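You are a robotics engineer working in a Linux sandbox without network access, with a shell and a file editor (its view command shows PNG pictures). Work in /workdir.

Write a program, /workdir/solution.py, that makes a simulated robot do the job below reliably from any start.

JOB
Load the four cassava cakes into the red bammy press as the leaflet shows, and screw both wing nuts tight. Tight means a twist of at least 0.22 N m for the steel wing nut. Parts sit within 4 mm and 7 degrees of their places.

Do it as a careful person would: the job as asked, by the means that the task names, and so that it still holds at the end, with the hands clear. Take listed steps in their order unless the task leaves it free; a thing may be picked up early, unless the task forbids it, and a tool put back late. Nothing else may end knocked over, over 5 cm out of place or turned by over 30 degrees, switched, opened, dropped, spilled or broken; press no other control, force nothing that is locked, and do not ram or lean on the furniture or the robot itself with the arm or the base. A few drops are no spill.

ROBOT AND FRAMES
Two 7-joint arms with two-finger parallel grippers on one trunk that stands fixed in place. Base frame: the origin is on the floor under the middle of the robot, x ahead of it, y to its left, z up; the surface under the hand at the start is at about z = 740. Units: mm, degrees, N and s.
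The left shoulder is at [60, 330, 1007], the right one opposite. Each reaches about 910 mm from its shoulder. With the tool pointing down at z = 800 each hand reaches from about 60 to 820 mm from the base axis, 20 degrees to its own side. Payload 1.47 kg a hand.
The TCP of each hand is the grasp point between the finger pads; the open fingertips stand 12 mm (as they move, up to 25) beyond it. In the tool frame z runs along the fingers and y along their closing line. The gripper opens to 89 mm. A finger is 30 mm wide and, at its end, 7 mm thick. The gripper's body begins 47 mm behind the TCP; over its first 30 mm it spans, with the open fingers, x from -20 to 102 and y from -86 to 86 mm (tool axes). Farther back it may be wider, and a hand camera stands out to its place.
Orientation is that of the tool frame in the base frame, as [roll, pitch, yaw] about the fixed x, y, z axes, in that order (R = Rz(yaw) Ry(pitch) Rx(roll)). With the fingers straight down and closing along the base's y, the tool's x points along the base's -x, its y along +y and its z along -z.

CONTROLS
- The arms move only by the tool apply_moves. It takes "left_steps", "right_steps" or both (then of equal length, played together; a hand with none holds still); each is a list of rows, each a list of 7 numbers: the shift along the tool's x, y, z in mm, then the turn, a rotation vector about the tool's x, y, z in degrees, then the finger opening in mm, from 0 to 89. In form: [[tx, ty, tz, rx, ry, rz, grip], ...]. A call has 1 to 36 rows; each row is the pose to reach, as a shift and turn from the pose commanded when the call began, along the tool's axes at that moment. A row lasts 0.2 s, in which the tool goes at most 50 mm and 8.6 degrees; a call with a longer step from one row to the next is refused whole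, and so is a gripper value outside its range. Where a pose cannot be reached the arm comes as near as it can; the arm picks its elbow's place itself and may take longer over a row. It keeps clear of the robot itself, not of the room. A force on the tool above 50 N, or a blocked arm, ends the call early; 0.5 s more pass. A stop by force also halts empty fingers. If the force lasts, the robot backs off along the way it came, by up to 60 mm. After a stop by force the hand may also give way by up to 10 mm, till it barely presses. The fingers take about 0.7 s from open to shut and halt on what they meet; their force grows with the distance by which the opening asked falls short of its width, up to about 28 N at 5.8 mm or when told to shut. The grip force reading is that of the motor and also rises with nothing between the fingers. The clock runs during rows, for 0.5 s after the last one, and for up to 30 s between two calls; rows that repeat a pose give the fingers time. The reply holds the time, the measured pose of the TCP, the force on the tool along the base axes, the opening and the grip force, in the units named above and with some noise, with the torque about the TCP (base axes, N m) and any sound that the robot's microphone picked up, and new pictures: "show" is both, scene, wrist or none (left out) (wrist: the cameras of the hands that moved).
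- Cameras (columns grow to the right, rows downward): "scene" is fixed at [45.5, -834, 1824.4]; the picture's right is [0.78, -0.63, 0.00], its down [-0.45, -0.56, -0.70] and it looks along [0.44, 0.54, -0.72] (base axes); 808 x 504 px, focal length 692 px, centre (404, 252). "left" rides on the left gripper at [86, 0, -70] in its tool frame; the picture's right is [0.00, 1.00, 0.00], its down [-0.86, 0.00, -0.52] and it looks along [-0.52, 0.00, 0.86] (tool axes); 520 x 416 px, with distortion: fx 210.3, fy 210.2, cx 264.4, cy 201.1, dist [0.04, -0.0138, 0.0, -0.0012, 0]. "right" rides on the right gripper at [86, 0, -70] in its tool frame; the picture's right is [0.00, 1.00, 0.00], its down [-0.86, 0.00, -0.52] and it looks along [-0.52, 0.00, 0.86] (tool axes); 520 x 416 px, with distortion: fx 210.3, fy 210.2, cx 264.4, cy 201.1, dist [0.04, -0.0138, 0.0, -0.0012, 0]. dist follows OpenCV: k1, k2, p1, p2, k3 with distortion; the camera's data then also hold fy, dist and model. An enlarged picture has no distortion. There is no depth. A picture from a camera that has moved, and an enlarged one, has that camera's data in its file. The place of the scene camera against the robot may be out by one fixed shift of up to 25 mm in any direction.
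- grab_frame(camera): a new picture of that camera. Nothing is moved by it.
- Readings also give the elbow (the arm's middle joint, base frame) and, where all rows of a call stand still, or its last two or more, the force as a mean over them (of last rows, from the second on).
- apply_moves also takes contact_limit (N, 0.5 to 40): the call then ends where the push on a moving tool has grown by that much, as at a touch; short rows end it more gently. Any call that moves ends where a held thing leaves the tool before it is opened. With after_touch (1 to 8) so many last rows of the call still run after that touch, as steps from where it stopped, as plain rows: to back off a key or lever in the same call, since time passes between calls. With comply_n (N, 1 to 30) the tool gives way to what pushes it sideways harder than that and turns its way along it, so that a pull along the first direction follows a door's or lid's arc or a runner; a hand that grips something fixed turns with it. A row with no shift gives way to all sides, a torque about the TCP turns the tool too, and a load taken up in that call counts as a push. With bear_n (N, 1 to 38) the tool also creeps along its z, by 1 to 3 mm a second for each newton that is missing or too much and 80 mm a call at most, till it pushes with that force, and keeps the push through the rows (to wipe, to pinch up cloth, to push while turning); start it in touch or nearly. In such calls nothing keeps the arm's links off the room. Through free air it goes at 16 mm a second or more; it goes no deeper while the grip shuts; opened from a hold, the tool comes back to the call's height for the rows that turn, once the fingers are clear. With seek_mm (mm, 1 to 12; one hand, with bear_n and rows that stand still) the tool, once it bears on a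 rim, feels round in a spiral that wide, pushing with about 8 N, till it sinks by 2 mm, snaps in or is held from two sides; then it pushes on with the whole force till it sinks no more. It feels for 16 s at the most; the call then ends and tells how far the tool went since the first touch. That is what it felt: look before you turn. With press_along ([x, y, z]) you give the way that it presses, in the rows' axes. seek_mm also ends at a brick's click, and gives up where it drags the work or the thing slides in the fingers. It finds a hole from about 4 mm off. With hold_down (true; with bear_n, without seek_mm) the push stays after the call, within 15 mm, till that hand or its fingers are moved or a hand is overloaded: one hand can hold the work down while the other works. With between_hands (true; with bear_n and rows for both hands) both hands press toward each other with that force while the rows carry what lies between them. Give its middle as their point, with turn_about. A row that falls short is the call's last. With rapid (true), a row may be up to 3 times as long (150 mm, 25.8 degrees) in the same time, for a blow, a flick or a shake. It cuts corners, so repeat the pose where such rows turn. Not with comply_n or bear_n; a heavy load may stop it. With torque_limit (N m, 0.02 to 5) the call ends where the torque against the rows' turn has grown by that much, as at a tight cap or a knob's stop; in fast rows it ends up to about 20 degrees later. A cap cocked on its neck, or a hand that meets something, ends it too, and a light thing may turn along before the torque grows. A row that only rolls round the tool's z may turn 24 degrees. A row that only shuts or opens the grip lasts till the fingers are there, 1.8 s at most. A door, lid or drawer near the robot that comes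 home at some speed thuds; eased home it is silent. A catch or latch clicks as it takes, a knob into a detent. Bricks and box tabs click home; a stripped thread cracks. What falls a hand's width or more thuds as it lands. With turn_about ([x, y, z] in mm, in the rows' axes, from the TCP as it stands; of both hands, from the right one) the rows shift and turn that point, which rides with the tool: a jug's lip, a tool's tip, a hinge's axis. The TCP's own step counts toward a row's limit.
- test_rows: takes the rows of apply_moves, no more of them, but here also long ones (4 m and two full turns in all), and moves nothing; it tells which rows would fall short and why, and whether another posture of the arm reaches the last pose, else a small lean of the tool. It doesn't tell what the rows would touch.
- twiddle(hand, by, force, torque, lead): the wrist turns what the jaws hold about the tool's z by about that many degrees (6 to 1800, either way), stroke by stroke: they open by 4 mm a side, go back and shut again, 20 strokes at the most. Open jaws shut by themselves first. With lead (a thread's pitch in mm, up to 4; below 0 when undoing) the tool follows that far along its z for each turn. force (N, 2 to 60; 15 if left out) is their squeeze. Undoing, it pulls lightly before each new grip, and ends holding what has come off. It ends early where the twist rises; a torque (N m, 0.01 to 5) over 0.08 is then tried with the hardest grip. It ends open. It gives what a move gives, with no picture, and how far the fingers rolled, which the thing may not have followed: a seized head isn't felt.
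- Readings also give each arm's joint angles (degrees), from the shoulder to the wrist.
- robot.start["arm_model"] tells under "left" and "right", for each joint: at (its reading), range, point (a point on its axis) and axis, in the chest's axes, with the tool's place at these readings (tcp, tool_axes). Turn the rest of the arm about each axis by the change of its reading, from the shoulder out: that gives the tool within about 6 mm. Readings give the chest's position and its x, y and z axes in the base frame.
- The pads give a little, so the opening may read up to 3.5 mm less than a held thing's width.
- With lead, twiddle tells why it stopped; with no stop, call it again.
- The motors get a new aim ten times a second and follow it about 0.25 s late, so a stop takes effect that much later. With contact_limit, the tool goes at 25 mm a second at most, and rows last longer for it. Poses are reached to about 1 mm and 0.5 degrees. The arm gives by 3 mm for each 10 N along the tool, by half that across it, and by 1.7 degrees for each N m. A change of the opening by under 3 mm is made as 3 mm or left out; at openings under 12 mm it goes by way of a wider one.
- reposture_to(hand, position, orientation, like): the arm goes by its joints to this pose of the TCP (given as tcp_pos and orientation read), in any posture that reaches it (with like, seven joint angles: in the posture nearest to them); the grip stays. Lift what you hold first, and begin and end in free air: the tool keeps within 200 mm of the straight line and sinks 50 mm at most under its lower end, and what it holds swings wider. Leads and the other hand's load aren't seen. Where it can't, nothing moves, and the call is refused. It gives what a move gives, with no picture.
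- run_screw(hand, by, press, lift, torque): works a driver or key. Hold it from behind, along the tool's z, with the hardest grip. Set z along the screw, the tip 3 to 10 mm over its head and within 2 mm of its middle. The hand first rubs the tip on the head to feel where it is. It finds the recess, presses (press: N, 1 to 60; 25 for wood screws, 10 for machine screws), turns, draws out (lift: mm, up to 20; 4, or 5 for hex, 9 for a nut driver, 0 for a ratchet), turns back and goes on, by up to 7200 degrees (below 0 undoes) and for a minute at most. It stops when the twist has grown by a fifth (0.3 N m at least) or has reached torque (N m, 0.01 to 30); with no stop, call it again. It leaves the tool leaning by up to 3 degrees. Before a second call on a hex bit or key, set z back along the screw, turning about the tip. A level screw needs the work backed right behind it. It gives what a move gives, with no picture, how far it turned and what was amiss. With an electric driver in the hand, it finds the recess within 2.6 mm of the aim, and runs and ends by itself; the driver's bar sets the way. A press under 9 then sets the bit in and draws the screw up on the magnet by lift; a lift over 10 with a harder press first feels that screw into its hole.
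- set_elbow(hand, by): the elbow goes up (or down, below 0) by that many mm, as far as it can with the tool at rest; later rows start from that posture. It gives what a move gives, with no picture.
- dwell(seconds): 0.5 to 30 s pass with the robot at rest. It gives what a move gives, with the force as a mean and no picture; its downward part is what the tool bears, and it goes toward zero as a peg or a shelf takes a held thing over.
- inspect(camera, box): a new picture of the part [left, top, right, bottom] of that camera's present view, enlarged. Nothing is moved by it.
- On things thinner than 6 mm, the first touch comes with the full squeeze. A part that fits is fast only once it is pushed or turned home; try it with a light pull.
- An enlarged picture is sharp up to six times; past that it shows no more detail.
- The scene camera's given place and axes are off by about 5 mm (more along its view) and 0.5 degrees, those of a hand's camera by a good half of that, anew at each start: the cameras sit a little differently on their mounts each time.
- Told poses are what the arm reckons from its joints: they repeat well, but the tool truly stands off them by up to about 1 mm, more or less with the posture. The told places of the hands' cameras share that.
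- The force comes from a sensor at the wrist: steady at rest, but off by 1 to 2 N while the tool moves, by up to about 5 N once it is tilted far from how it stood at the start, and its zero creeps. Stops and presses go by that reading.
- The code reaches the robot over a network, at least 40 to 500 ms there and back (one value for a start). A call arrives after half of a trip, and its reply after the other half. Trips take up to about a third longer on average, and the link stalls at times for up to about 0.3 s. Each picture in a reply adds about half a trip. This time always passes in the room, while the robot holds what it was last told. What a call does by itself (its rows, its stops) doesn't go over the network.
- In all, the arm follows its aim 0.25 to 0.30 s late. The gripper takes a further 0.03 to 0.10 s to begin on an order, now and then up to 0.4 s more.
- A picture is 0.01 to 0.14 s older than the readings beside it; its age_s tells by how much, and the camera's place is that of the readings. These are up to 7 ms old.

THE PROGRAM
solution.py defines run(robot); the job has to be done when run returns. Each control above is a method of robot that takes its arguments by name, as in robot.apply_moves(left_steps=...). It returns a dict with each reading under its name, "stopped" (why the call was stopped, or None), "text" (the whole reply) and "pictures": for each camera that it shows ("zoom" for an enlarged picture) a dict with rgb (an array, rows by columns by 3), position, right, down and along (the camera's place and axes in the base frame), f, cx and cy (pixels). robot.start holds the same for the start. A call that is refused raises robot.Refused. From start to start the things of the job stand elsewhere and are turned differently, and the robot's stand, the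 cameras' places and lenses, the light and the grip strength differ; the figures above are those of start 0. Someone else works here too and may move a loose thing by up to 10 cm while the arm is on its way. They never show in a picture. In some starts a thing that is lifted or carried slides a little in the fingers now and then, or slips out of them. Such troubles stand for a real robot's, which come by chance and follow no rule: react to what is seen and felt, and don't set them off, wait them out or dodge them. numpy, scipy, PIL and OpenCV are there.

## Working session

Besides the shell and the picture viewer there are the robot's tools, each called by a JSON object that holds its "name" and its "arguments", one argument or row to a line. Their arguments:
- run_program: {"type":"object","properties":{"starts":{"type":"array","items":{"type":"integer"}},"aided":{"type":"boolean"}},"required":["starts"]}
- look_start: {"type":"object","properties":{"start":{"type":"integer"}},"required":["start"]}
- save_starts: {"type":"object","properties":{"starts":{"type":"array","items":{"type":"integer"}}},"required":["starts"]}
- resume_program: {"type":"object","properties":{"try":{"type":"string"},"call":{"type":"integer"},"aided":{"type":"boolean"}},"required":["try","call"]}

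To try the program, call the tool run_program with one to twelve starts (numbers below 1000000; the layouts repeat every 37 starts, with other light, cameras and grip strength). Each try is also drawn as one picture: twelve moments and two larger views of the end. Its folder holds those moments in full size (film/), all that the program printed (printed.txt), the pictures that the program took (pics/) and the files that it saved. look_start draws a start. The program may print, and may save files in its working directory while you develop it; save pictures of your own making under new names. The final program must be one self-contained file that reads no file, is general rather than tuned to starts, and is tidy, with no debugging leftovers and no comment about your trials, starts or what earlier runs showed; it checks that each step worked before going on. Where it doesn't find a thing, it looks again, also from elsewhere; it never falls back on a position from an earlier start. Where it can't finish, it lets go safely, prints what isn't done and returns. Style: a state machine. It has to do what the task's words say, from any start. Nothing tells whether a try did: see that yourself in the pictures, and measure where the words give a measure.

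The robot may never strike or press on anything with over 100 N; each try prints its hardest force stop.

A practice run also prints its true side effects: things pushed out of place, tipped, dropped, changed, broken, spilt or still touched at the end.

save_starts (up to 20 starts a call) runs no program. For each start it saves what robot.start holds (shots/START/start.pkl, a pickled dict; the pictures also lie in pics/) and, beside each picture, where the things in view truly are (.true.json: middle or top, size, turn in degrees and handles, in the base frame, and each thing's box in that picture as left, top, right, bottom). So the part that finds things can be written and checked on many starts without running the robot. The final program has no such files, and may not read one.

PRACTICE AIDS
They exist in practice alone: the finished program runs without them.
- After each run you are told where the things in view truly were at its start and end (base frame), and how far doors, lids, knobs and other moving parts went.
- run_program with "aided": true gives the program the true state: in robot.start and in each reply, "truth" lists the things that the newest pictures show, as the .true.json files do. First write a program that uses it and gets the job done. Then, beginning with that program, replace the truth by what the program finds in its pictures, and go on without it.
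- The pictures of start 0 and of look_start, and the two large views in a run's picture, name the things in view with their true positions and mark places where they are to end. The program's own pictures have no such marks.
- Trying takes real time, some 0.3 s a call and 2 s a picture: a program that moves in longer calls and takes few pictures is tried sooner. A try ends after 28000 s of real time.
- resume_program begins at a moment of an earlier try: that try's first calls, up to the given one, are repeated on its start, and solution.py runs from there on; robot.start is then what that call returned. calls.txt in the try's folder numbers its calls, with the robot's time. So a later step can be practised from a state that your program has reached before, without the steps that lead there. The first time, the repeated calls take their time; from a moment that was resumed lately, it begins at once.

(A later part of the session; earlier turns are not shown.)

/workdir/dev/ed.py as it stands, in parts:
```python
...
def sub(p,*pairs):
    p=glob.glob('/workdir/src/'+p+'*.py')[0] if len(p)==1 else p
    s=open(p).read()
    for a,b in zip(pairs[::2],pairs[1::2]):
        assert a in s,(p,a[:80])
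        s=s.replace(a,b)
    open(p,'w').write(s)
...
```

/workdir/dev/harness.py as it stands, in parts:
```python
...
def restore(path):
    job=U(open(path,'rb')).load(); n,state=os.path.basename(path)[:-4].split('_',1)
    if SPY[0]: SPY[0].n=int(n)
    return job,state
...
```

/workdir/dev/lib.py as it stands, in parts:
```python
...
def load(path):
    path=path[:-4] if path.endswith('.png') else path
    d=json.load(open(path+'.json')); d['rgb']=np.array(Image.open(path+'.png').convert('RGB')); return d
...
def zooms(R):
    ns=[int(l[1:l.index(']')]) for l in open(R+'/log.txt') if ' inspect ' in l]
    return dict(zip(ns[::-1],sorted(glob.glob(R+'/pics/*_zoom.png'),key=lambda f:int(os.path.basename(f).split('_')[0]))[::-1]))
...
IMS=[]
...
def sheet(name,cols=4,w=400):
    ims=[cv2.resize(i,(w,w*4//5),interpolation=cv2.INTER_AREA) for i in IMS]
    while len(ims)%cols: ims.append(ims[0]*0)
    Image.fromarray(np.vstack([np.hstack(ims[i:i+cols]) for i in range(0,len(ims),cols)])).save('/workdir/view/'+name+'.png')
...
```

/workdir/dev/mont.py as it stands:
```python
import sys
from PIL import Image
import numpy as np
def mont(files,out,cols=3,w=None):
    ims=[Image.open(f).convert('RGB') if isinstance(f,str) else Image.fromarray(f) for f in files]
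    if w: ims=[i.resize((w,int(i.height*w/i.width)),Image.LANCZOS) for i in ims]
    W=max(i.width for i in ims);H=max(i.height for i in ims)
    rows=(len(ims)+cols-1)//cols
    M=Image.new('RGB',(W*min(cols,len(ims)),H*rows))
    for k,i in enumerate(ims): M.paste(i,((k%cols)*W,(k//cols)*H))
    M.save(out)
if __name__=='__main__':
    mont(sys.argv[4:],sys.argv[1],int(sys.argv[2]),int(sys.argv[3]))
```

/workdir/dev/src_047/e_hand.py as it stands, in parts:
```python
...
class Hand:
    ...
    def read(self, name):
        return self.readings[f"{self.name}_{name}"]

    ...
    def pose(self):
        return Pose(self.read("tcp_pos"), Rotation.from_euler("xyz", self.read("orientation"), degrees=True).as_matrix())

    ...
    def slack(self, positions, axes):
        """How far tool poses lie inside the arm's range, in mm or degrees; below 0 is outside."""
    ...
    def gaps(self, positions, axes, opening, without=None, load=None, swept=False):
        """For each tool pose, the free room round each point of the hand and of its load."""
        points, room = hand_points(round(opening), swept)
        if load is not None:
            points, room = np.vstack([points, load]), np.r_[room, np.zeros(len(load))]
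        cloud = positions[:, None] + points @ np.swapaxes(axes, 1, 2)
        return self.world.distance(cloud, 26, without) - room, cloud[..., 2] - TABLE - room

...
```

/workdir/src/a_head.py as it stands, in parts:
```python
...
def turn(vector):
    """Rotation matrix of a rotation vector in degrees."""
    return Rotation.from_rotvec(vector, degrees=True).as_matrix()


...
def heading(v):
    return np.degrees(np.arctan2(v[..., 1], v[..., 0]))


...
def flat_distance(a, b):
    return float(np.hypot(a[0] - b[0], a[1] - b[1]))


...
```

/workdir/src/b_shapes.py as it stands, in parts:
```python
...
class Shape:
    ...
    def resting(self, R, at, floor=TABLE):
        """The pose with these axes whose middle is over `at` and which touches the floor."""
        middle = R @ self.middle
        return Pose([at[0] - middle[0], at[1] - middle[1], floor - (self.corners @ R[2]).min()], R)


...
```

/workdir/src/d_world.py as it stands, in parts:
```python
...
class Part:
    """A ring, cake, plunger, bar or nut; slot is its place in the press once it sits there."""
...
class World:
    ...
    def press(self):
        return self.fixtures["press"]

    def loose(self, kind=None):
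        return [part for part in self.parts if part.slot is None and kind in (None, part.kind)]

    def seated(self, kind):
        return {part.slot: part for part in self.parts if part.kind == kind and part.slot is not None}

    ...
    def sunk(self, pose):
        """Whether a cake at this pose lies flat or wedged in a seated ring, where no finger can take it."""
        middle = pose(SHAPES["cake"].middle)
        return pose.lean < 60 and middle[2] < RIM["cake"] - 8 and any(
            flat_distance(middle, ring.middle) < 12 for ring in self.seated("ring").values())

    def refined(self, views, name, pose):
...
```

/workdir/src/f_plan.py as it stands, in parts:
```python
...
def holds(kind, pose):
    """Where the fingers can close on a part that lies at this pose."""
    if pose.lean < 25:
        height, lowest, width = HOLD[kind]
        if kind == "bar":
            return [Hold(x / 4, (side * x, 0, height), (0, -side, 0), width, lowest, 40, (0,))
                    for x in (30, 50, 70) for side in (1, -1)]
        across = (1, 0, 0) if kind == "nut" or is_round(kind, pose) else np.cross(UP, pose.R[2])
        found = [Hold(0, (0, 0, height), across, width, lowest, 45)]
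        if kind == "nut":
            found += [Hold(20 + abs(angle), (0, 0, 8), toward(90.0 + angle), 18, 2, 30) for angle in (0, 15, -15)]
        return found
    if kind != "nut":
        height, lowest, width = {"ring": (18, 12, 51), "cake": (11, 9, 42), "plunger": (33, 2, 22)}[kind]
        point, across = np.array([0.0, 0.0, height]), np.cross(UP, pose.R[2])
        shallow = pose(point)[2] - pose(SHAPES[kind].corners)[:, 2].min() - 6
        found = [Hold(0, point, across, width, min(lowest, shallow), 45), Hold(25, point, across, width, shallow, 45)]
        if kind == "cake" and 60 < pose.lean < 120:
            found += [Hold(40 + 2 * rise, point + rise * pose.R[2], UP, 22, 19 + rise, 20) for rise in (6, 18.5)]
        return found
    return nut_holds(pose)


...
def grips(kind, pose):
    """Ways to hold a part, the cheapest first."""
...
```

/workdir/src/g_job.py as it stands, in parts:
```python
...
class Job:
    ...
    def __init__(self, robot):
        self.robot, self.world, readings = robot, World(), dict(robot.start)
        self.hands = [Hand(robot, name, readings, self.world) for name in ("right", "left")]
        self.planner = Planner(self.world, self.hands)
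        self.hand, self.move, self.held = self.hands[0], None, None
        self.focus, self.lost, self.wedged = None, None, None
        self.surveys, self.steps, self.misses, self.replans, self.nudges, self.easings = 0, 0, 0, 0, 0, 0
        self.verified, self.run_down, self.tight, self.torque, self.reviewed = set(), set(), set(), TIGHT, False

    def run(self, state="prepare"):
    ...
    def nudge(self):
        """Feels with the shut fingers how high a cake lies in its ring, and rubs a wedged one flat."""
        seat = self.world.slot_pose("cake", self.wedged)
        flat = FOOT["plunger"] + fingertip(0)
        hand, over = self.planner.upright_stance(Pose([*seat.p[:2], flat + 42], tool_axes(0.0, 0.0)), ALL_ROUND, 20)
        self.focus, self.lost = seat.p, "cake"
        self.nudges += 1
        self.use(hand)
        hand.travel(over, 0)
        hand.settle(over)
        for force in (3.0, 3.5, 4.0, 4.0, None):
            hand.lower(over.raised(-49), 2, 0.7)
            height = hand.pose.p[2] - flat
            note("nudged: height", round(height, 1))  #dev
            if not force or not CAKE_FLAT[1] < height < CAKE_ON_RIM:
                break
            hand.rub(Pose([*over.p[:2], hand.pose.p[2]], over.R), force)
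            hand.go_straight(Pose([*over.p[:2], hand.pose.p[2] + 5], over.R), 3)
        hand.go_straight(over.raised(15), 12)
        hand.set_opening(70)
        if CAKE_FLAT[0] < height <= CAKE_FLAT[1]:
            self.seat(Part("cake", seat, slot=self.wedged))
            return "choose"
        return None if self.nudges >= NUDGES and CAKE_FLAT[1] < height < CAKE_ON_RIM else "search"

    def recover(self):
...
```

```bash
cd /workdir && sed -n 278,296p src/g_job.py; cat src/e_hand.py
```

```text
            slid = [fit.pose @ Pose([x, 0, 0]) for x in range(-14, 15)]
            holes = view.locate(SHAPES["bar holes"], slid, 0, (1, 0.3, 0.01, 0.01, 0.01, 0.01), frame=fit.pose.R)
            fit = view.fit(shape, holes.pose, freedom, frame=tool.R, reaches=(0.7, 0.7)) if holes.quality > 0.4 else fit
        note("held", round(fit.quality, 2), fit.count, tool.local(fit.pose.p) - self.held.p, "lean", round(fit.pose.lean, 1))  #dev
        draw(view, shape, fit.pose)  #dev
        return view, fit

    def holding(self):
        """Whether a part is in the fingers; a cake is held so lightly that only a picture may tell."""
        return self.held is not None and (
            self.hand.gripping or self.move.part.kind == "cake" and self.fit_held()[1].quality > 0.7)

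    def measure_held(self):
        """Finds how the part sits in the fingers; gives the picture (None if unclear) and whether it has shifted."""
        kind, before = self.move.part.kind, self.hand.pose @ self.held
        if not self.holding():
            raise Trouble(f"the {kind} has left the fingers")
        view, fit = self.fit_held()
        if fit.quality < (FAIR_FIT if looks_like(view, kind, fit.pose) else 0.7):
# ---------------------------------------------------------------- the arms

# From this height on an arm may swing by its joints.
CLEAR_HEIGHT = 1020.0


class Trouble(Exception):
    """A step did not work out; the job looks again and goes on from what it then sees."""


class NoWay(Trouble):
    """An arm has found no free way to its goal, and has not moved."""


def tool_axes(yaw, tilt):
    """Fingers down with the camera trailing the heading yaw; tilt leans the fingers toward it."""
    return about_z(yaw) @ turn(np.multiply.outer(tilt, [0.0, -1.0, 0.0])) @ np.diag([-1.0, 1.0, -1.0])


def straight(start, end, step):
    """Poses along the straight way from one pose to another, at most step mm apart."""
    vector = turn_vector(start.R.T @ end.R)
    count = int(max(np.linalg.norm(end.p - start.p) / step, np.linalg.norm(vector) / min(step, 7))) + 1
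    return [Pose(start.p + (end.p - start.p) * s, start.R @ turn(vector * s)) for s in np.arange(1, count + 1) / count]


class Hand:
    """One arm with its gripper and camera."""

    def __init__(self, robot, name, readings, world):
        self.robot, self.name, self.readings, self.world = robot, name, readings, world
        self.side = 1 if name == "left" else -1
        self.shoulder = np.add(readings["chest position"], (60, 330 * self.side, 0))
        self.asked = min(89.0, self.read("opening"))
        self.correction, self.calibrated = np.zeros(6), False
        place = self.shoulder + (500, 250 * self.side, 50)
        self.parking = Pose(place, tool_axes(heading(place - self.shoulder) + 90 * self.side, 0.0))

    def read(self, name):
        return self.readings[f"{self.name}_{name}"]

    @property
    def pose(self):
        return Pose(self.read("tcp_pos"), Rotation.from_euler("xyz", self.read("orientation"), degrees=True).as_matrix())

    def command(self, control, **arguments):
        reply = getattr(self.robot, control)(**arguments)
        self.readings.update(reply)
        return reply

    @property
    def gripping(self):
        return self.read("gripper_force") > 0.6

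    # Reach

    def twist_of(self, positions, axes):
        """The tool's yaw against the arm's bearing, 0 to 360 over the range of the last joint."""
        return self.side * (heading(axes[..., 1]) - 90 - heading(positions - self.shoulder)) % 360

    @property
    def twist(self):
        joint = 180 + self.read("joint angles")[6]
        return joint + wrap(self.twist_of(self.pose.p, self.pose.R) - joint)

    @property
    def winding(self):
        """How far the upper arm has wound out of the posture with the elbow on top."""
        return abs(self.read("joint angles")[2])

    def slack(self, positions, axes):
        """How far tool poses lie inside the arm's range, in mm or degrees; below 0 is outside."""
        z = axes[..., 2]
        wrist = positions - 247 * z - self.shoulder
        outward = toward(heading(wrist))
        forearm = outward
        for _ in range(3):
            inward = unit(dot(forearm, z)[..., None] * z - forearm)
            arm = wrist + 76 * inward
            length = np.linalg.norm(arm, axis=-1)
            drop = (np.arccos(np.clip((length ** 2 + 351 ** 2 - 298 ** 2) / (2 * 351 * length), -1, 1))
                    + np.radians(12.7) - np.arcsin(arm[..., 2] / length))[..., None]
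            forearm = toward(heading(arm)) * np.cos(drop) - UP * np.sin(drop)
        return np.minimum.reduce([
            638 - length, flat_norm(arm) - 190, flat_norm(wrist + self.shoulder) - 290,
            3 * (angle_between(axes[..., 0], inward) - 10), 3 * (angle_between(z, forearm) - 18),
            angle_between(inward, outward) - 85])

    def gaps(self, positions, axes, opening, without=None, load=None, swept=False):
        """For each tool pose, the free room round each point of the hand and of its load."""
        points, room = hand_points(round(opening), swept)
        if load is not None:
            points, room = np.vstack([points, load]), np.r_[room, np.zeros(len(load))]
        cloud = positions[:, None] + points @ np.swapaxes(axes, 1, 2)
        return self.world.distance(cloud, 26, without) - room, cloud[..., 2] - TABLE - room

    # Moving

    def follow(self, poses, **options):
        """Moves through the poses; gives the reason if the robot stopped on the way."""
        poses = list(poses)
        while poses:
            here, rows = self.pose, [np.zeros(6)]
            while poses and len(rows) <= 36:
                row = np.r_[here.local(poses[0].p), turn_vector(here.R.T @ poses[0].R)]
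                if len(rows) > 1 and (np.linalg.norm(row[3:]) > 150 or np.linalg.norm(row[3:] - rows[-1][3:]) > 8.5):
                    break
                rows.append(row)
                poses.pop(0)
            steps = [[*map(float, row), float(self.asked)] for row in rows[1:]]
            stopped = self.command("apply_moves", **{f"{self.name}_steps": steps}, **options)["stopped"]
            if stopped:
                return stopped
        return None

    def go(self, poses):
        """Follows the poses through free air and checks that it has arrived."""
        goal = poses[-1]
        stopped = self.follow([*poses, goal])
        if not stopped and 3 < self.pose.gap(goal)[0] < 20:
            stopped = self.follow([*straight(self.pose, goal, 10), goal])
        distance, angle = self.pose.gap(goal)
        if stopped or distance > 7 or angle > 3:
            raise Trouble(stopped or f"the {self.name} arm fell {distance:.0f} mm and {angle:.0f} degrees short")

    def go_straight(self, goal, step=20):
        self.go(straight(self.pose, goal, step))

    def settle(self, goal, tolerance=0.35):
        """Takes out what is left of the level distance to the goal."""
        for _ in range(3):
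            if flat_distance(self.pose.p, goal.p) > tolerance:
                self.go([goal])

    def lower(self, goal, force, step=1.5):
        """Goes down gently until it is at the goal or meets this force; gives what is left."""
        self.follow(straight(self.pose, goal, step), contact_limit=force)
        return self.pose.p[2] - goal.p[2]

    def seek(self, width):
        """Bears down lightly and feels round in a spiral for the hole under what it holds."""
        down = (-UP @ self.pose.R).tolist()
        self.follow([self.pose] * 2, bear_n=4.5, seek_mm=width, press_along=down)

    def wiggle(self):
        """Bears down a little and sways what it holds, so that it slips off a ledge."""
        pose = self.pose.raised(-1)
        swayed = [pose.turned(about_z(angle), pose.p) for angle in (0.8, -0.8)]
        swayed += [pose.shifted(side * pose.R[:, axis]) for axis in (1, 0) for side in (1.3, -1.3)]
        self.follow([*(pose for pose in swayed for _ in range(3)), pose])

    def rub(self, pose, force):
        """Bears down with this force and twists the fingers to and fro."""
        angles = np.r_[8:48:8, 48:-48:-8, -48:1:8].astype(float)
        self.follow([pose.turned(about_z(angle), pose.p) for angle in angles], bear_n=force)

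    def roll(self, by, step, torque):
        """Turns the hand about its axis along the thread; tells whether this torque stopped it."""
        angles = np.linspace(0, by, min(36, int(abs(by) / step) + 1) + 1)[1:].tolist()
        steps = [[0.0, 0.0, max(0.0, angle) / 360 * THREAD_PITCH, 0.0, 0.0, angle, self.asked] for angle in angles]
        stopped = self.command("apply_moves", **{f"{self.name}_steps": steps}, torque_limit=torque)["stopped"]
        if stopped and "torque" not in stopped:
            raise Trouble(stopped)
        return bool(stopped)

    def set_opening(self, opening, rows=1):
        self.asked = float(np.clip(opening, 0, 89))
        self.follow([self.pose] * rows)

    def pinch(self, width):
        """Shuts on something soft from close by, with about 2 N, and gives it time to settle."""
        for squeeze in (4.0, 5.5):
            for opening in (width + 3, width - squeeze, width - squeeze):
                self.set_opening(opening, rows=3)
            if self.read("gripper_force") > 0.9:
                return

    def snatch(self):
        """Shuts step by step on something that has turned between the fingers; tells whether it is held."""
        for opening in np.arange(2.0, self.asked - 3, 6)[::-1]:
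            self.set_opening(opening)
        return self.gripping and self.read("opening") > 8

    def travel(self, goal, opening=None, load=None):
        """Rises, swings round the shoulder as low as is safe, and sinks to the goal."""
        opening = self.asked if opening is None else opening
        start = self.pose
        way = self.way(start, goal, max(opening, self.read("opening")), load)
        rise = straight(start, way[0], 20) + way[:1] if way[0].p[2] > start.p[2] + 1 else []
        if rise and opening != self.asked:
            self.go(rise)
            rise = []
        self.asked = opening
        sink = way[-1:] + straight(way[-1], goal, 20) if way[-1].p[2] > goal.p[2] + 1 else []
        self.go(rise + way + sink)

    def way(self, start, goal, opening, load):
        def described(pose, twist):
            offset = pose.p - self.shoulder
            yaw = heading(offset) + self.side * twist
            tilt = np.degrees(np.arctan2(pose.axis @ toward(yaw), -pose.axis[2]))
            return np.r_[heading(offset), flat_norm(offset), twist, tilt, turn_vector(tool_axes(yaw, tilt).T @ pose.R)]

        a, b = described(start, self.twist), described(goal, self.twist_of(goal.p, goal.R))
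        least = min(0.0, self.slack(start.p, start.R), self.slack(goal.p, goal.R)) - 2
        fine = np.linspace(0, 1, 400)[:, None]
        early, late, first, middle, last = (np.clip(n * fine - k, 0, 1) for n, k in ((2, 0), (2, 1), (3, 0), (3, 1), (3, 2)))
        # When the twist changes, when the old tilt goes and when the new one comes.
        timings = ((fine, fine, fine), (early, early, early), (late, late, late), (middle, first, last))
        options = sorted((z + 0.2 * bulge + 2 * arch + 8 * timing, z, bulge, arch, timing)
                         for z in np.arange(min(start.p[2], goal.p[2]), 1150, 12)
                         for bulge, arch in product((0, 80, 170), (0, 80)) for timing in range(len(timings)))
        shapes, bow = {}, np.sin(np.pi * fine)
        for _, z, bulge, arch, timing in options:
            if (bulge, timing) not in shapes:
                twisted, gone, come = timings[timing]
                values = (a * (1 - np.hstack([fine, fine, twisted, *[gone] * 4]))
                          + b * np.hstack([fine, fine, twisted, *[come] * 4]))
                radius = values[:, 1:2] - bulge * bow
                axes = tool_axes(values[:, 0] + self.side * values[:, 2], values[:, 3]) @ turn(values[:, 4:])
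                shapes[bulge, timing] = self.shoulder + toward(values[:, 0]) * radius, axes
            positions, axes = shapes[bulge, timing]
            positions[:, 2] = np.linspace(max(z, start.p[2]), max(z, goal.p[2]), len(fine)) + arch * bow[:, 0]
            turned = np.linalg.norm(np.diff(axes, axis=0), axis=(1, 2)) / np.radians(6.5) / np.sqrt(2)
            progress = np.r_[0, np.cumsum(np.maximum(np.linalg.norm(np.diff(positions, axis=0), axis=1) / 32, turned))]
            rows = np.searchsorted(progress, np.linspace(0, progress[-1], int(progress[-1]) + 2)).clip(max=len(fine) - 1)
            positions, axes = positions[rows], axes[rows]
            if self.slack(positions, axes).min() > least:
                around, above = self.gaps(positions, axes, opening, load=load, swept=True)
                if around.min() > 11 and above.min() > 50:
                    return [Pose(p, R) for p, R in zip(positions, axes)]
        raise NoWay(f"the {self.name} arm has no free way")

    def untangle(self):
        """Brings the joints back to their usual posture, at the parking place."""
        if self.pose.p[2] < CLEAR_HEIGHT:
            self.go_straight(self.pose.raised(CLEAR_HEIGHT + 10 - self.pose.p[2]))
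        orientation = Rotation.from_matrix(self.parking.R).as_euler("xyz", degrees=True)
        self.command("reposture_to", hand=self.name, position=self.parking.p.tolist(),
                     orientation=orientation.tolist(), like=[-27.0, 12.0, 0.0, 85.0, 0.0, 80.0, -90.0])

    def park(self):
        try:
            if self.pose.gap(self.parking)[0] > 10 and not (self.winding > 20 and self.pose.p[2] > CLEAR_HEIGHT):
                self.travel(self.parking)
        except NoWay:
            self.untangle()
        if self.winding > 20:
            self.untangle()

    # Looking

    def view(self, box):
        reply = self.robot.inspect(camera=self.name, box=[int(value) for value in box])
        fingers = Shape(finger_solids(self.read("opening")) + PALM)
        return View(reply["pictures"]["zoom"], self.correction, [(fingers, self.pose)])

    def look(self, point, radius):
        """An enlarged picture of what lies within the radius of this point."""
        there = (self.pose @ Pose(CAMERA_PLACE, CAMERA_AXES)).local(point)
        half = np.array([5, 4]) * np.clip(round(radius * CAMERA_FOCAL / there[2] / 4), 9, 52)
        centre = np.clip((there[:2] / there[2] * CAMERA_FOCAL + CAMERA_CENTRE).round(), half, CAMERA_SIZE - half)
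        return self.view([*(centre - half), *(centre + half)])

    def viewpoint(self, point, distance, twists, slant=20):
        """The easiest pose from which the camera sees the point that far off the tool's axis."""
        twists, tilts = (grid.ravel() for grid in np.meshgrid(twists, np.arange(-30.0, 31, 10)))
        axes = tool_axes(heading(point - self.shoulder) + self.side * twists, tilts)
        positions = point - axes @ (CAMERA_PLACE + distance * turn([0, -slant, 0]) @ UP)
        around, above = self.gaps(positions, axes, 89, swept=True)
        slack = self.slack(positions, axes)
        costs = np.abs(tilts) + np.maximum(0, 25 - slack) + 0.05 * np.abs(self.twist_of(positions, axes) - self.twist)
        costs[(slack < 0) | (around.min(1) < 12) | (above.min(1) < 55)] = np.inf
        best = costs.argmin()
        return Pose(positions[best], axes[best]) if np.isfinite(costs[best]) else None

    def calibrate(self, trust):
        """Finds how the camera sits on the hand, from the press's drain holes seen from three sides.

        The press's pose is fitted along, within trust (mm) of where it was thought to be.
        """
        press, sightings = self.world.press, []
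        point = press([np.clip(press.local(self.shoulder)[0] - 20, -1, 1) * 33, 0, PLATE_TOP - TABLE])
        for first in (20, 100, 180, 260):
            pose = self.viewpoint(point, 200, np.arange(first, first + 51, 10.0)) if len(sightings) < 3 else None
            if pose:
                self.travel(pose)
                view = self.look(point, 110)
                places, pixels = drain_holes(view, press)
                sightings += [(view, places, pixels)] * (len(places) >= 9)
        if not sightings:
            return

        def moved(x):
            return Pose(press.p + (x[6], x[7], 0), about_z(x[8]) @ press.R)

        def misses(x):
            found = [(view.correct(x[:6]).project(moved(x)(places)) - pixels).ravel() for view, places, pixels in sightings]
            return np.concatenate([*found, 0.7 * x / (4, 4, 4, 0.5, 0.5, 0.5, trust, trust, trust / 8)])

        x = least_squares(misses, np.zeros(9), loss="soft_l1", f_scale=0.5).x
        if np.median(np.abs(misses(x))) < 1:
            self.correction, self.calibrated = x[:6], True
            self.world.fixtures["press"] = moved(x)
```

```bash
cd /workdir && cat dev/res.sh dev/hook.sh dev/hook_drop.py dev/hook_edge.py dev/devsol.py dev/sm.sh dev/odd.sh; cat dev/ed.py
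```

```text
#!/bin/bash
# res.sh [pickle] [kinds] -> writes the dev solution.py, resuming from that state / only those kinds
cp /workdir/dev/devsol.py /workdir/solution.py
[ -n "$1" ] && sed -i "s#^RESUME=None#RESUME='$(realpath $1)'#" /workdir/solution.py
[ -n "$2" ] && sed -i "s#^ONLY=None#ONLY='$2'#" /workdir/solution.py
grep -E '^(RESUME|ONLY)' /workdir/solution.py
#!/bin/bash
# hook.sh dev/hook_x.py [kinds] -> dev solution.py with that hook
/workdir/dev/res.sh "" "$2" >/dev/null
python - "$1" <<'P'
import sys
s=open('/workdir/solution.py').read()
open('/workdir/solution.py','w').write(s.replace('def run(robot):',open(sys.argv[1]).read()+'\ndef run(robot):'))
P
import random
LEFT=random.sample(['ring','cake','plunger','nut'],2); WHEN={k:random.randrange(COUNT[k]) for k in LEFT}
_carry=Job.carry
def carry(self):
    k=self.move.part.kind; r=_carry(self)
    if k in LEFT and self.move.slot is not None and len(self.world.seated(k))>=WHEN[k]:
        LEFT.remove(k); h=self.hand; P=self.world.press
        d=P.R@np.array([random.uniform(-45,45),random.uniform(-28,28),0])
        goal=h.pose.shifted(d).raised(random.uniform(5,25))
        try:
            h.travel(goal,load=self.held(skin(SHAPES[k].solids,12)))
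        except Trouble as t: print('hook',t)
        print('forced drop',k,(h.pose@self.held).p.round(),'call',SPY[0].n); a=h.asked
        h.set_opening(self.move.width+12,rows=4); h.set_opening(a)
    return r
Job.carry=carry
_fp=World.find_propped; _refit=World.refit
def fp(self,views,kind):
    if kind!='cake' or getattr(self,'did',0): return _fp(self,views,kind)
    self.did=1; shape=SHAPES['cake']; ring=self.seated('ring')[0]; v=views[-1]
    poses=[shape.resting(about_z(a)@turn([90,0,0]),ring.pose.p,PLATE_TOP) for a in range(0,360,5)]
    fits=[v.locate(shape,poses,2,(1,1,0.1,1,1,5),self.screens(ring.pose.p)) for v in views]
    note('edge',[(round(f.quality,2),f.count,f.pose(shape.middle),round(heading(f.pose.axis))) for f in fits])
    p=Part('cake',fits[-1].pose,propped=True); p.forced=1; self.parts.append(p)
def refit(self,view,part):
    f=_refit(self,view,part)
    if getattr(part,'forced',0): note('refit',f.quality,f.count,f.pose(part.shape.middle),f.pose.lean); return Fit(part.pose,1.0,100)
    return f
World.find_propped=fp; World.refit=refit
import sys; sys.path.insert(0,'/workdir/dev')
import harness
from harness import *
sources(globals()); harness.NS=globals()
RESUME=None
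ONLY=None
if ONLY:
    Job.next_kind=lambda self: next((k for k in ONLY.split(',') if self.world.free_slots(k)),None)
    Job.screw=lambda self: None
    Job.finish=lambda self: print('left',[k for k in ONLY.split(',') if self.world.free_slots(k)])
def run(robot):
    robot=Spy(robot)
    if RESUME:
        old,state=restore(RESUME)
        fresh=Job.__new__(Job); r=type('R',(),{'start':old.hands[0].readings})(); Job.__init__(fresh,r)
        for k,v in vars(fresh).items():
            if not hasattr(old,k): setattr(old,k,v)
        for h,g in zip(old.hands,fresh.hands):
            h.parking=g.parking
            for k,v in vars(g).items():
                if not hasattr(h,k): setattr(h,k,v)
        for p in old.world.parts:
            if not hasattr(p,'propped'): p.propped=False
        old.run(state)
    else: Job(robot).run()
    print('real',round(time.time()-robot.t0),round(robot.real),'calls',robot.n)
#!/bin/bash
# compact summary: moves, troubles, odd values
for d in /workdir/runs/$1*; do echo "== $d"; python - $d <<'P'
import sys,re
L=open(sys.argv[1]+'/log.txt').read().splitlines(); out=[]
for l in L:
    m=re.match(r'\[(\d+)\] (.*)',l)
    if not m: continue
    n,t=m.groups(); w=t.split()
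    if t.startswith('# move'): out.append(f"\n{n} {w[2]} {w[3][0]}{w[4][0]} c{w[5]} "+re.sub(r'\.\d*|\s+(?=\s)','',t[t.index('['):t.index(']')+1]).replace('[ ','[')+' '+' '.join(t[t.index(']')+1:].split()).replace('tilt ','t'))
    elif t.startswith('# held'): 
        v=[float(x) for x in t[t.index('[')+1:t.index(']')].split()]
        if float(w[2])<0.7 or max(map(abs,v))>3 or float(w[-1])>3: out.append(f"held@{n}:{w[2]},{[round(x) for x in v]},{w[-1]}")
    elif t.startswith('# target'):
        v=[float(x) for x in t[t.index('[')+1:t.index(']')].split()]
        if float(w[2])<0.6 or max(map(abs,v))>2: out.append(f"tgt@{n}:{w[2]},{[round(x,1) for x in v]}")
    elif t.startswith('# in slot'):
        if float(w[5])<0.75 or (w[3]=='cake' and float(w[5])<0.87): out.append(f"slot@{n}:{w[3]}{w[4]},{w[5]}")
    elif t.startswith('# pick shift'):
        v=[float(x) for x in t[t.index('[')+1:t.index(']')].split()]
        if max(map(abs,v))>3 or 'False' in t: out.append(f"pick@{n}:{[round(x) for x in v]}{'False' if 'False' in t else ''}")
    elif t.startswith('# lowered') or t.startswith('# sought'):
        v=[float(x) for x in t[t.index('[')+1:t.index(']')].split()]
        if v[2]>1.5 or 'sought' in t: out.append(f"{w[1]}@{n}{[round(x,1) for x in v]}")
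    elif t.startswith('# missing'): out.append(f"\n{n} "+t[2:t.index(']')+1])
    elif t.startswith('# nut'): 
        if float(w[3])<0.75: out.append(f"nutq@{n}:{w[3]}")
    elif t.startswith('# turned'): out.append(f"turn@{n}:{w[2]}/{w[4]}{w[5][0]}")
    elif t.startswith('# calibrated'):
        if w[3]!='True': out.append(t)
    elif t.startswith(('# stud','# wiggled','# TROUBLE','REFUSED','# new goal','# nudged','# set down','# LIMIT')): out.append(f"@{n} {t.lstrip('# ')[:110]};")
    elif t.startswith('==') and w[1] in('search','nudge','review'): out.append(f"{w[1].upper()}@{n}")
    if 'SOUND' in t: out.append(f"@{n} "+t[t.index('SOUND'):][:80])
    if ' repos ' in t: out.append('untangle')
print(' '.join(out))
P
done
#!/bin/bash
# only the lines of sm.sh with something odd in them
/workdir/dev/sm.sh $1 | grep -vE '^[0-9]+ (ring|cake|plunger|nut) [lr][0-9] c[0-9]+ \[[^]]*\] [0-9] t[0-9]+ [0-9]+ *(untangle *)*$' | grep -vE '^(untangle *)*$' | sed -E 's/untangle//g; s/stopped in row ([0-9]+) \((left|right) hand\): the held thing left[^;]*;[^;]*;/LEFT r\1;/; s/ +/ /g'
import glob
def sub(p,*pairs):
    p=glob.glob('/workdir/src/'+p+'*.py')[0] if len(p)==1 else p
    s=open(p).read()
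    for a,b in zip(pairs[::2],pairs[1::2]):
        assert a in s,(p,a[:80])
        s=s.replace(a,b)
    open(p,'w').write(s)
def between(p,a,b,new):
    p=glob.glob('/workdir/src/'+p+'*.py')[0]
    s=open(p).read(); i=s.index(a); j=s.index(b,i) if b else len(s)
    open(p,'w').write(s[:i]+new+s[j:])
```

```bash
cd /workdir && python - <<'P'
import sys; sys.path.insert(0,'dev')
from ed import *
sub('d','''        """Whether a cake at this pose lies flat or wedged in a seated ring, where no finger can take it."""
        middle = pose(SHAPES["cake"].middle)
        return pose.lean < 60 and middle[2] < RIM["cake"] - 8 and any(
            flat_distance(middle, ring.middle) < 12 for ring in self.seated("ring").values())
''','''        """Whether a cake at this pose is down in a seated ring, where no finger can take it."""
        middle = pose(SHAPES["cake"].middle)
        return middle[2] < RIM["cake"] + 2 and any(
            flat_distance(middle, ring.middle) < 10 for ring in self.seated("ring").values())
''')
sub('f','''            found += [Hold(40 + 2 * rise, point + rise * pose.R[2], UP, 22, 19 + rise, 20) for rise in (6, 18.5)]
''','''            found.append(Hold(50, point + 6 * pose.R[2], UP, 22, 25, 20))
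''')
sub('g','''        return None if self.nudges >= NUDGES and CAKE_FLAT[1] < height < CAKE_ON_RIM else "search"
''','''        return "free_cake" if self.nudges > 1 and CAKE_FLAT[1] < height < CAKE_ON_RIM else "search"

    def free_cake(self):
        """Books a cake that stays on its edge, and the ring round it, as strays that have to come off the press."""
        if self.wedged in self.freed:
            return None
        self.freed.add(self.wedged)
        ring = self.world.seated("ring")[self.wedged]
        ring.slot, self.steps = None, 0
        self.world.parts.append(Part("cake", SHAPES["cake"].resting(turn([90, 0, 0]), ring.pose.p, PLATE_TOP), propped=True))
        return "choose"
''','''        self.verified, self.run_down, self.tight, self.torque, self.reviewed = set(), set(), set(), TIGHT, False
''','''        self.verified, self.freed, self.run_down, self.tight = set(), set(), set(), set()
        self.torque, self.reviewed = TIGHT, False
''')
P
dev/res.sh runs/047_start5037/st/148_search.pkl ring,cake
```

```text
RESUME='/workdir/runs/047_start5037/st/148_search.pkl'
ONLY='ring,cake'
```

{"name": "resume_program", "arguments": {
  "try": "047_start5037",
  "call": 148,
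  "aided": true
}}

```text
start 5037: the program ran to its end; ended at 696 s after 141 calls; force stops 0; side effects: none; picture: runs/051_start5037/film.png
truly, at the start (base frame, mm): press ring middle [676.0, 221.0, 758.0], turned -105.0 degrees; cassava cake middle [628.0, -384.0, 755.0], turned -116.0 degrees; wooden plunger middle [627.0, 286.0, 760.0], turned -138.0 degrees; press ring middle [651.0, 88.0, 758.0], turned 52.0 degrees; cassava cake middle [593.0, -456.0, 755.0], turned -116.0 degrees; wooden plunger middle [775.0, 67.0, 760.0], turned -129.0 degrees; press ring middle [725.0, 125.0, 758.0], turned 136.0 degrees; cassava cake middle [700.0, -418.0, 755.0], turned -116.0 degrees; wooden plunger middle [759.0, -19.0, 760.0], turned -80.0 degrees; press ring middle [455.0, 233.0, 758.0], turned -39.0 degrees; cassava cake middle [665.0, -491.0, 755.0], turned -116.0 degrees; wooden plunger middle [735.0, -276.0, 760.0], turned -98.0 degrees; press bar middle [531.0, -95.0, 749.0], turned -88.0 degrees; steel wing nut middle [616.0, 166.0, 749.0], turned 62.0 degrees; steel wing nut middle [767.0, -341.0, 751.0], turned -91.0 degrees
truly, at the end (base frame, mm): press ring middle [663.0, -43.0, 778.0], turned -125.0 degrees; cassava cake middle [665.0, -173.0, 771.0], turned -98.0 degrees; wooden plunger middle [627.0, 286.0, 760.0], turned -138.0 degrees; press ring middle [664.0, -174.0, 778.0], turned 33.0 degrees; cassava cake middle [662.0, -239.0, 771.0], turned 12.0 degrees; wooden plunger middle [775.0, 67.0, 760.0], turned -129.0 degrees; press ring middle [663.0, -108.0, 778.0], turned 117.0 degrees; cassava cake middle [664.0, -109.0, 771.0], turned -84.0 degrees; wooden plunger middle [759.0, -19.0, 760.0], turned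 -80.0 degrees; press ring middle [664.0, -239.0, 778.0], turned -95.0 degrees; cassava cake middle [664.0, -44.0, 771.0], turned -71.0 degrees; wooden plunger middle [735.0, -276.0, 760.0], turned -98.0 degrees; press bar middle [531.0, -95.0, 749.0], turned -88.0 degrees; steel wing nut middle [616.0, 166.0, 749.0], turned 62.0 degrees; steel wing nut middle [767.0, -341.0, 751.0], turned -91.0 degrees; leaflet middle [962.0, -141.0, 873.0], turned -90.0 degrees
left []
real 367 286 calls 289
```

```bash
cd /workdir && dev/sm.sh 051 | cut -c1-420; grep -c . runs/051_start5037/log.txt; dev/res.sh runs/047_start5034/st/177_search.pkl ring,cake
```

```text
== /workdir/runs/051_start5037
SEARCH@148 slot@150:cake0,0.48 tgt@150:0.0,[0.0, 0.0, 0.0] slot@150:cake3,0.0 
150 missing ['cake'] tgt@152:0.59,[-0.0, -0.5, 0.2] slot@152:cake0,0.4 tgt@152:0.57,[-1.3, -1.7, 0.0] slot@152:cake3,0.0 
152 missing ['cake'] slot@155:cake0,0.36 slot@155:cake3,0.0 
155 missing ['cake'] NUDGE@155 @160 nudged: height 17.8; @163 nudged: height 17.9; @166 nudged: height 17.8; @169 nudged: height 17.6; @172 nudged: height 17.3; SEARCH@174 slot@176:cake0,0.45 tgt@176:0.0,[0.0, 0.0, 0.0] slot@176:cake3,0.0 
176 missing ['cake'] slot@178:cake0,0.22 slot@178:cake3,0.0 
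178 missing ['cake'] slot@181:cake0,0.31 slot@181:cake3,0.0 
181 missing ['cake'] NUDGE@181 @186 nudged: height 17.9; @189 nudged: height 17.8; @192 nudged: height 17.6; @195 nudged: height 16.9; @198 nudged: height 17.2; 
200 ring rN c12 [664 -241 778 ] 0 t0 0 
212 cake rN c78 [664 -241 781 ] 90 t5 58 pick@215:[0, 0, 0]False SEARCH@215 
217 missing ['cake'] 
220 missing ['cake'] 
222 missing ['cake'] 
222 cake rN c117 [665 -242 780] 89 t5 58 held@231:0.82,[-3, 0, 9],17.0 @231 new goal None [ 445.61 -394.65  772.67] 58; held@233:0.83,[1, 0, -1],18.8 SEARCH@239 
241 missing [] 
241 ring r0 c13 [394 -81 758 ] 0 t0 0 
256 cake r0 c16 [452 -388 751 ] 0 t0 0 
271 cake r3 c17 [664 -493 755 ] 0 t5 5
350
RESUME='/workdir/runs/047_start5034/st/177_search.pkl'
ONLY='ring,cake'
```

{"name": "resume_program", "arguments": {
  "try": "047_start5034",
  "call": 177,
  "aided": true
}}

```text
start 5034: the program ran to its end; ended at 613 s after 116 calls; force stops 0; side effects: none; picture: runs/052_start5034/film.png
truly, at the start (base frame, mm): press ring middle [418.0, 190.0, 758.0], turned -44.0 degrees; cassava cake middle [559.0, -435.0, 755.0], turned -118.0 degrees; wooden plunger middle [686.0, 30.0, 760.0], turned -91.0 degrees; press ring middle [502.0, 79.0, 758.0], turned -72.0 degrees; cassava cake middle [522.0, -506.0, 755.0], turned -118.0 degrees; wooden plunger middle [744.0, 118.0, 760.0], turned -21.0 degrees; press ring middle [573.0, 273.0, 758.0], turned -170.0 degrees; cassava cake middle [630.0, -473.0, 755.0], turned -118.0 degrees; wooden plunger middle [740.0, -115.0, 760.0], turned -59.0 degrees; press ring middle [681.0, 169.0, 758.0], turned 145.0 degrees; cassava cake middle [593.0, -543.0, 755.0], turned -118.0 degrees; wooden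 plunger middle [709.0, -286.0, 760.0], turned -95.0 degrees; press bar middle [429.0, -227.0, 749.0], turned 86.0 degrees; steel wing nut middle [759.0, 192.0, 749.0], turned -41.0 degrees; steel wing nut middle [674.0, -346.0, 751.0], turned -72.0 degrees
truly, at the end (base frame, mm): press ring middle [594.0, -241.0, 778.0], turned -94.0 degrees; cassava cake middle [593.0, -174.0, 771.0], turned -82.0 degrees; wooden plunger middle [564.0, 278.0, 760.0], turned -71.0 degrees; press ring middle [593.0, -109.0, 778.0], turned -92.0 degrees; cassava cake middle [594.0, -241.0, 771.0], turned -92.0 degrees; wooden plunger middle [744.0, 118.0, 760.0], turned -21.0 degrees; press ring middle [593.0, -43.0, 778.0], turned 160.0 degrees; cassava cake middle [592.0, -108.0, 771.0], turned -86.0 degrees; wooden plunger middle [503.0, 158.0, 760.0], turned -29.0 degrees; press ring middle [594.0, -174.0, 778.0], turned -101.0 degrees; cassava cake middle [630.0, -78.0, 781.0], turned -64.0 degrees; wooden plunger middle [709.0, -286.0, 760.0], turned -95.0 degrees; press bar middle [429.0, -227.0, 749.0], turned 86.0 degrees; steel wing nut middle [759.0, 192.0, 749.0], turned -41.0 degrees; steel wing nut middle [674.0, -346.0, 751.0], turned -72.0 degrees; blue enamel tray middle [576.0, -489.0, 746.0], turned -118.0 degrees
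left ['cake']
real 245 171 calls 293
```

```bash
cd /workdir && dev/sm.sh 052 | cut -c1-330; grep -n "propped" runs/052_start5034/log.txt | head -12 | cut -c1-200
```

```text
== /workdir/runs/052_start5034
SEARCH@177 slot@179:cake3,0.4 
179 missing ['cake'] slot@181:cake3,0.34 
181 missing ['cake'] slot@183:cake3,0.36 
183 missing ['cake'] 
183 plunger rN c10 [738 -114 760 ] 0 t5 5 
195 plunger lN c7 [685 30 760 ] 0 t0 0 untangle 
232 missing [] untangle 
253 missing [] 
273 missing [] untangle 
293 missing []
17:[183] # propped cake [(0.69, 120), (0.72, 141), (0.65, 142)] [628.76 -78.15 780.71] 90 gap -0.2 merit 0.62
18:[183] # propped cake [(0.69, 122), (0.73, 141), (0.68, 141)] [628.81 -78.24 780.71] 90 gap -0.2 merit 0.63
19:[183] # propped cake [(0.51, 119), (0.35, 127), (0.17, 132)] [631.86 -79.89 777.48] 72 gap -5.4 merit 0.3
20:[183] # propped cake [(0.4, 120), (0.64, 129), (0.27, 132)] [630.95 -76.71 782.03] 78 gap -0.4 merit 0.39
21:[183] # propped cake [(0.71, 121), (0.72, 141), (0.65, 142)] [628.82 -78.25 780.69] 90 gap -0.3 merit 0.62
22:[183] # propped cake [(0.68, 122), (0.72, 141), (0.68, 142)] [628.83 -78.25 780.7 ] 90 gap -0.3 merit 0.62
23:[183] # propped cake [(0.71, 121), (0.72, 141), (0.65, 142)] [628.82 -78.25 780.69] 90 gap -0.3 merit 0.62
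24:[183] # propped cake [(0.68, 122), (0.72, 141), (0.68, 142)] [628.83 -78.25 780.7 ] 90 gap -0.3 merit 0.62
25:[183] # propped cake [(0.71, 121), (0.72, 141), (0.66, 142)] [628.82 -78.25 780.71] 90 gap -0.3 merit 0.63
26:[183] # propped cake [(0.71, 121), (0.72, 141), (0.66, 142)] [628.82 -78.25 780.71] 90 gap -0.3 merit 0.63
27:[183] # propped cake [(0.46, 119), (0.47, 129), (0.18, 131)] [630.86 -77.83 779.63] 75 gap -3.1 merit 0.33
28:[183] # propped cake [(0.39, 119), (0.64, 129), (0.27, 133)] [630.84 -76.71 782.04] 78 gap -0.4 merit 0.39
```

```bash
cd /workdir && cat dev/lib.py | head -70; ls runs/052_start5034/st | head -8; ls runs/052_start5034/dbg | head
```

```text
import glob,json,pickle,sys,time
import numpy as np
from PIL import Image
np.set_printoptions(precision=2,suppress=True,linewidth=200)
for _f in sorted(glob.glob('/workdir/src/*.py')): exec(compile(open(_f).read(),_f,'exec'))
sys.path.insert(0,'/workdir/dev')
from mont import mont
def load(path):
    path=path[:-4] if path.endswith('.png') else path
    d=json.load(open(path+'.json')); d['rgb']=np.array(Image.open(path+'.png').convert('RGB')); return d
def overlay(v,shape,pose,im=None,col=(0,255,0),k=1,screens=()):
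    im=cv2.resize(v.rgb,None,fx=k,fy=k,interpolation=cv2.INTER_CUBIC) if im is None else im
    P,_=v.visible(shape,pose,screens)
    for u in (v.project(pose(P))+.5)*k-.5: cv2.circle(im,(int(u[0]*16),int(u[1]*16)),14,col,-1,cv2.LINE_AA,4)
    return im
import harness; harness.NS=globals()
def zooms(R):
    ns=[int(l[1:l.index(']')]) for l in open(R+'/log.txt') if ' inspect ' in l]
    return dict(zip(ns[::-1],sorted(glob.glob(R+'/pics/*_zoom.png'),key=lambda f:int(os.path.basename(f).split('_')[0]))[::-1]))
def state_before(R,n):
    fs=[f for f in sorted(glob.glob(R+'/st/*.pkl'),key=os.path.getmtime) if int(os.path.basename(f).split('_')[0])<n]
    return harness.restore(fs[-1])[0]
def viewof(R,n,job=None):
    job=job or state_before(R,n); pic=load(zooms(R)[n]); pose=None
    import re
    name=None
    for l in open(R+'/log.txt'):
        k=int(l[1:l.index(']')])
        if k==n and ' inspect ' in l: name=l.split()[1]
    for l in open(R+'/log.txt'):
        k=int(l[1:l.index(']')])
        m=re.match(r'\[\d+\] '+name+r' .* t\d+ (\[.*?\]) (\[.*?\]) F .* op \S* (\S+) ',l)
        if m and k<n: pose=Pose(eval(m[1]),Rotation.from_euler('xyz',eval(m[2]),degrees=True).as_matrix()); op=float(m[3])
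    h=[h for h in job.hands if h.name[0]==name][0]
    v=View(pic,h.correction,[(Shape(finger_solids(op)+PALM),pose)]); v.tool=pose; v.opening=op
    return v
import os
class Stop(Exception): pass
IMS=[]
def note(*a): print('   ',*a)
def draw(v,shape,pose,screens=(),again=False):
    im=overlay(v,shape,pose,IMS.pop() if again and IMS else None,(0,255,255) if again else (0,255,0),1,screens); IMS.append(im)
def readings_at(R,n):
    import re
    out={}
    for l in open(R+'/log.txt'):
        m=re.match(r'\[(\d+)\] ([lr]) .* t\d+ (\[.*?\]) (\[.*?\]) F .* op \S* (\S+) (\S+) q (\[.*?\])',l)
        if m and int(m[1])<n:
            h='left' if m[2]=='l' else 'right'
            out.update({h+'_tcp_pos':eval(m[3]),h+'_orientation':eval(m[4]),h+'_opening':float(m[5]),h+'_gripper_force':float(m[6]),h+'_joint angles':eval(m[7])})
    return out
def mock(R,n):
    """the job as it was before inspect call n; inspect gives the saved pictures, a move raises Stop"""
    job=state_before(R,n); Z=zooms(R); k=[n]
    class Rb:
        Refused=KeyError
        def inspect(s,**kw):
            if k[0] not in Z: raise Stop()
            k[0]+=1; return {'pictures':{'zoom':load(Z[k[0]-1])}}
        def apply_moves(s,**kw): raise Stop()
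    job.robot=Rb()
    for h in job.hands: h.robot=job.robot
    job.hands[0].readings.update(readings_at(R,n))
    return job
def calls(R,pat):
    import re
    return [int(l[1:l.index(']')]) for l in open(R+'/log.txt') if re.search(pat,l)]
def sheet(name,cols=4,w=400):
    ims=[cv2.resize(i,(w,w*4//5),interpolation=cv2.INTER_AREA) for i in IMS]
    while len(ims)%cols: ims.append(ims[0]*0)
177_search.pkl
183_choose.pkl
183_fetch.pkl
188_carry.pkl
189_set_down.pkl
192_release.pkl
194_check.pkl
195_choose.pkl
179.jpg
181.jpg
183.jpg
185.jpg
190.jpg
199.jpg
204.jpg
```

```bash
cd /workdir && cat > /tmp/t.py <<'P'
exec(open('/workdir/dev/lib.py').read())
R='runs/052_start5034'
job=harness.restore(R+'/st/183_choose.pkl')[0]
W=job.world; P=job.planner
c=[p for p in W.loose('cake')][0]
print(c.middle,c.pose.axis,W.press.p,heading(W.press.R[:,0]))
for g in grips('cake',c.pose)[:60]:
    t=c.pose@g.tool
    out=[]
    for h in job.hands:
        a,b=h.gaps(t.p[None],t.R[None],g.width+8,c,swept=True)
        out.append((round(float(h.slack(t.p,t.R))),round(a.min(),1)))
    if g.width==22 or a.min()>-3: print(round(g.cost),g.width,t.p.round(),round(180-t.lean),out)
Z=zooms(R); IMS+= [load(Z[n])['rgb'] for n in (179,181,183)]; sheet('t',3)
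P
python /tmp/t.py 2>&1 | head -40; ls -t view | head -2
```

```text
[628.75 -78.17 780.67] [0.9  0.44 0.01] [ 593.44 -142.03  740.  ] 89.83511724198529
t.png
stray.png
```

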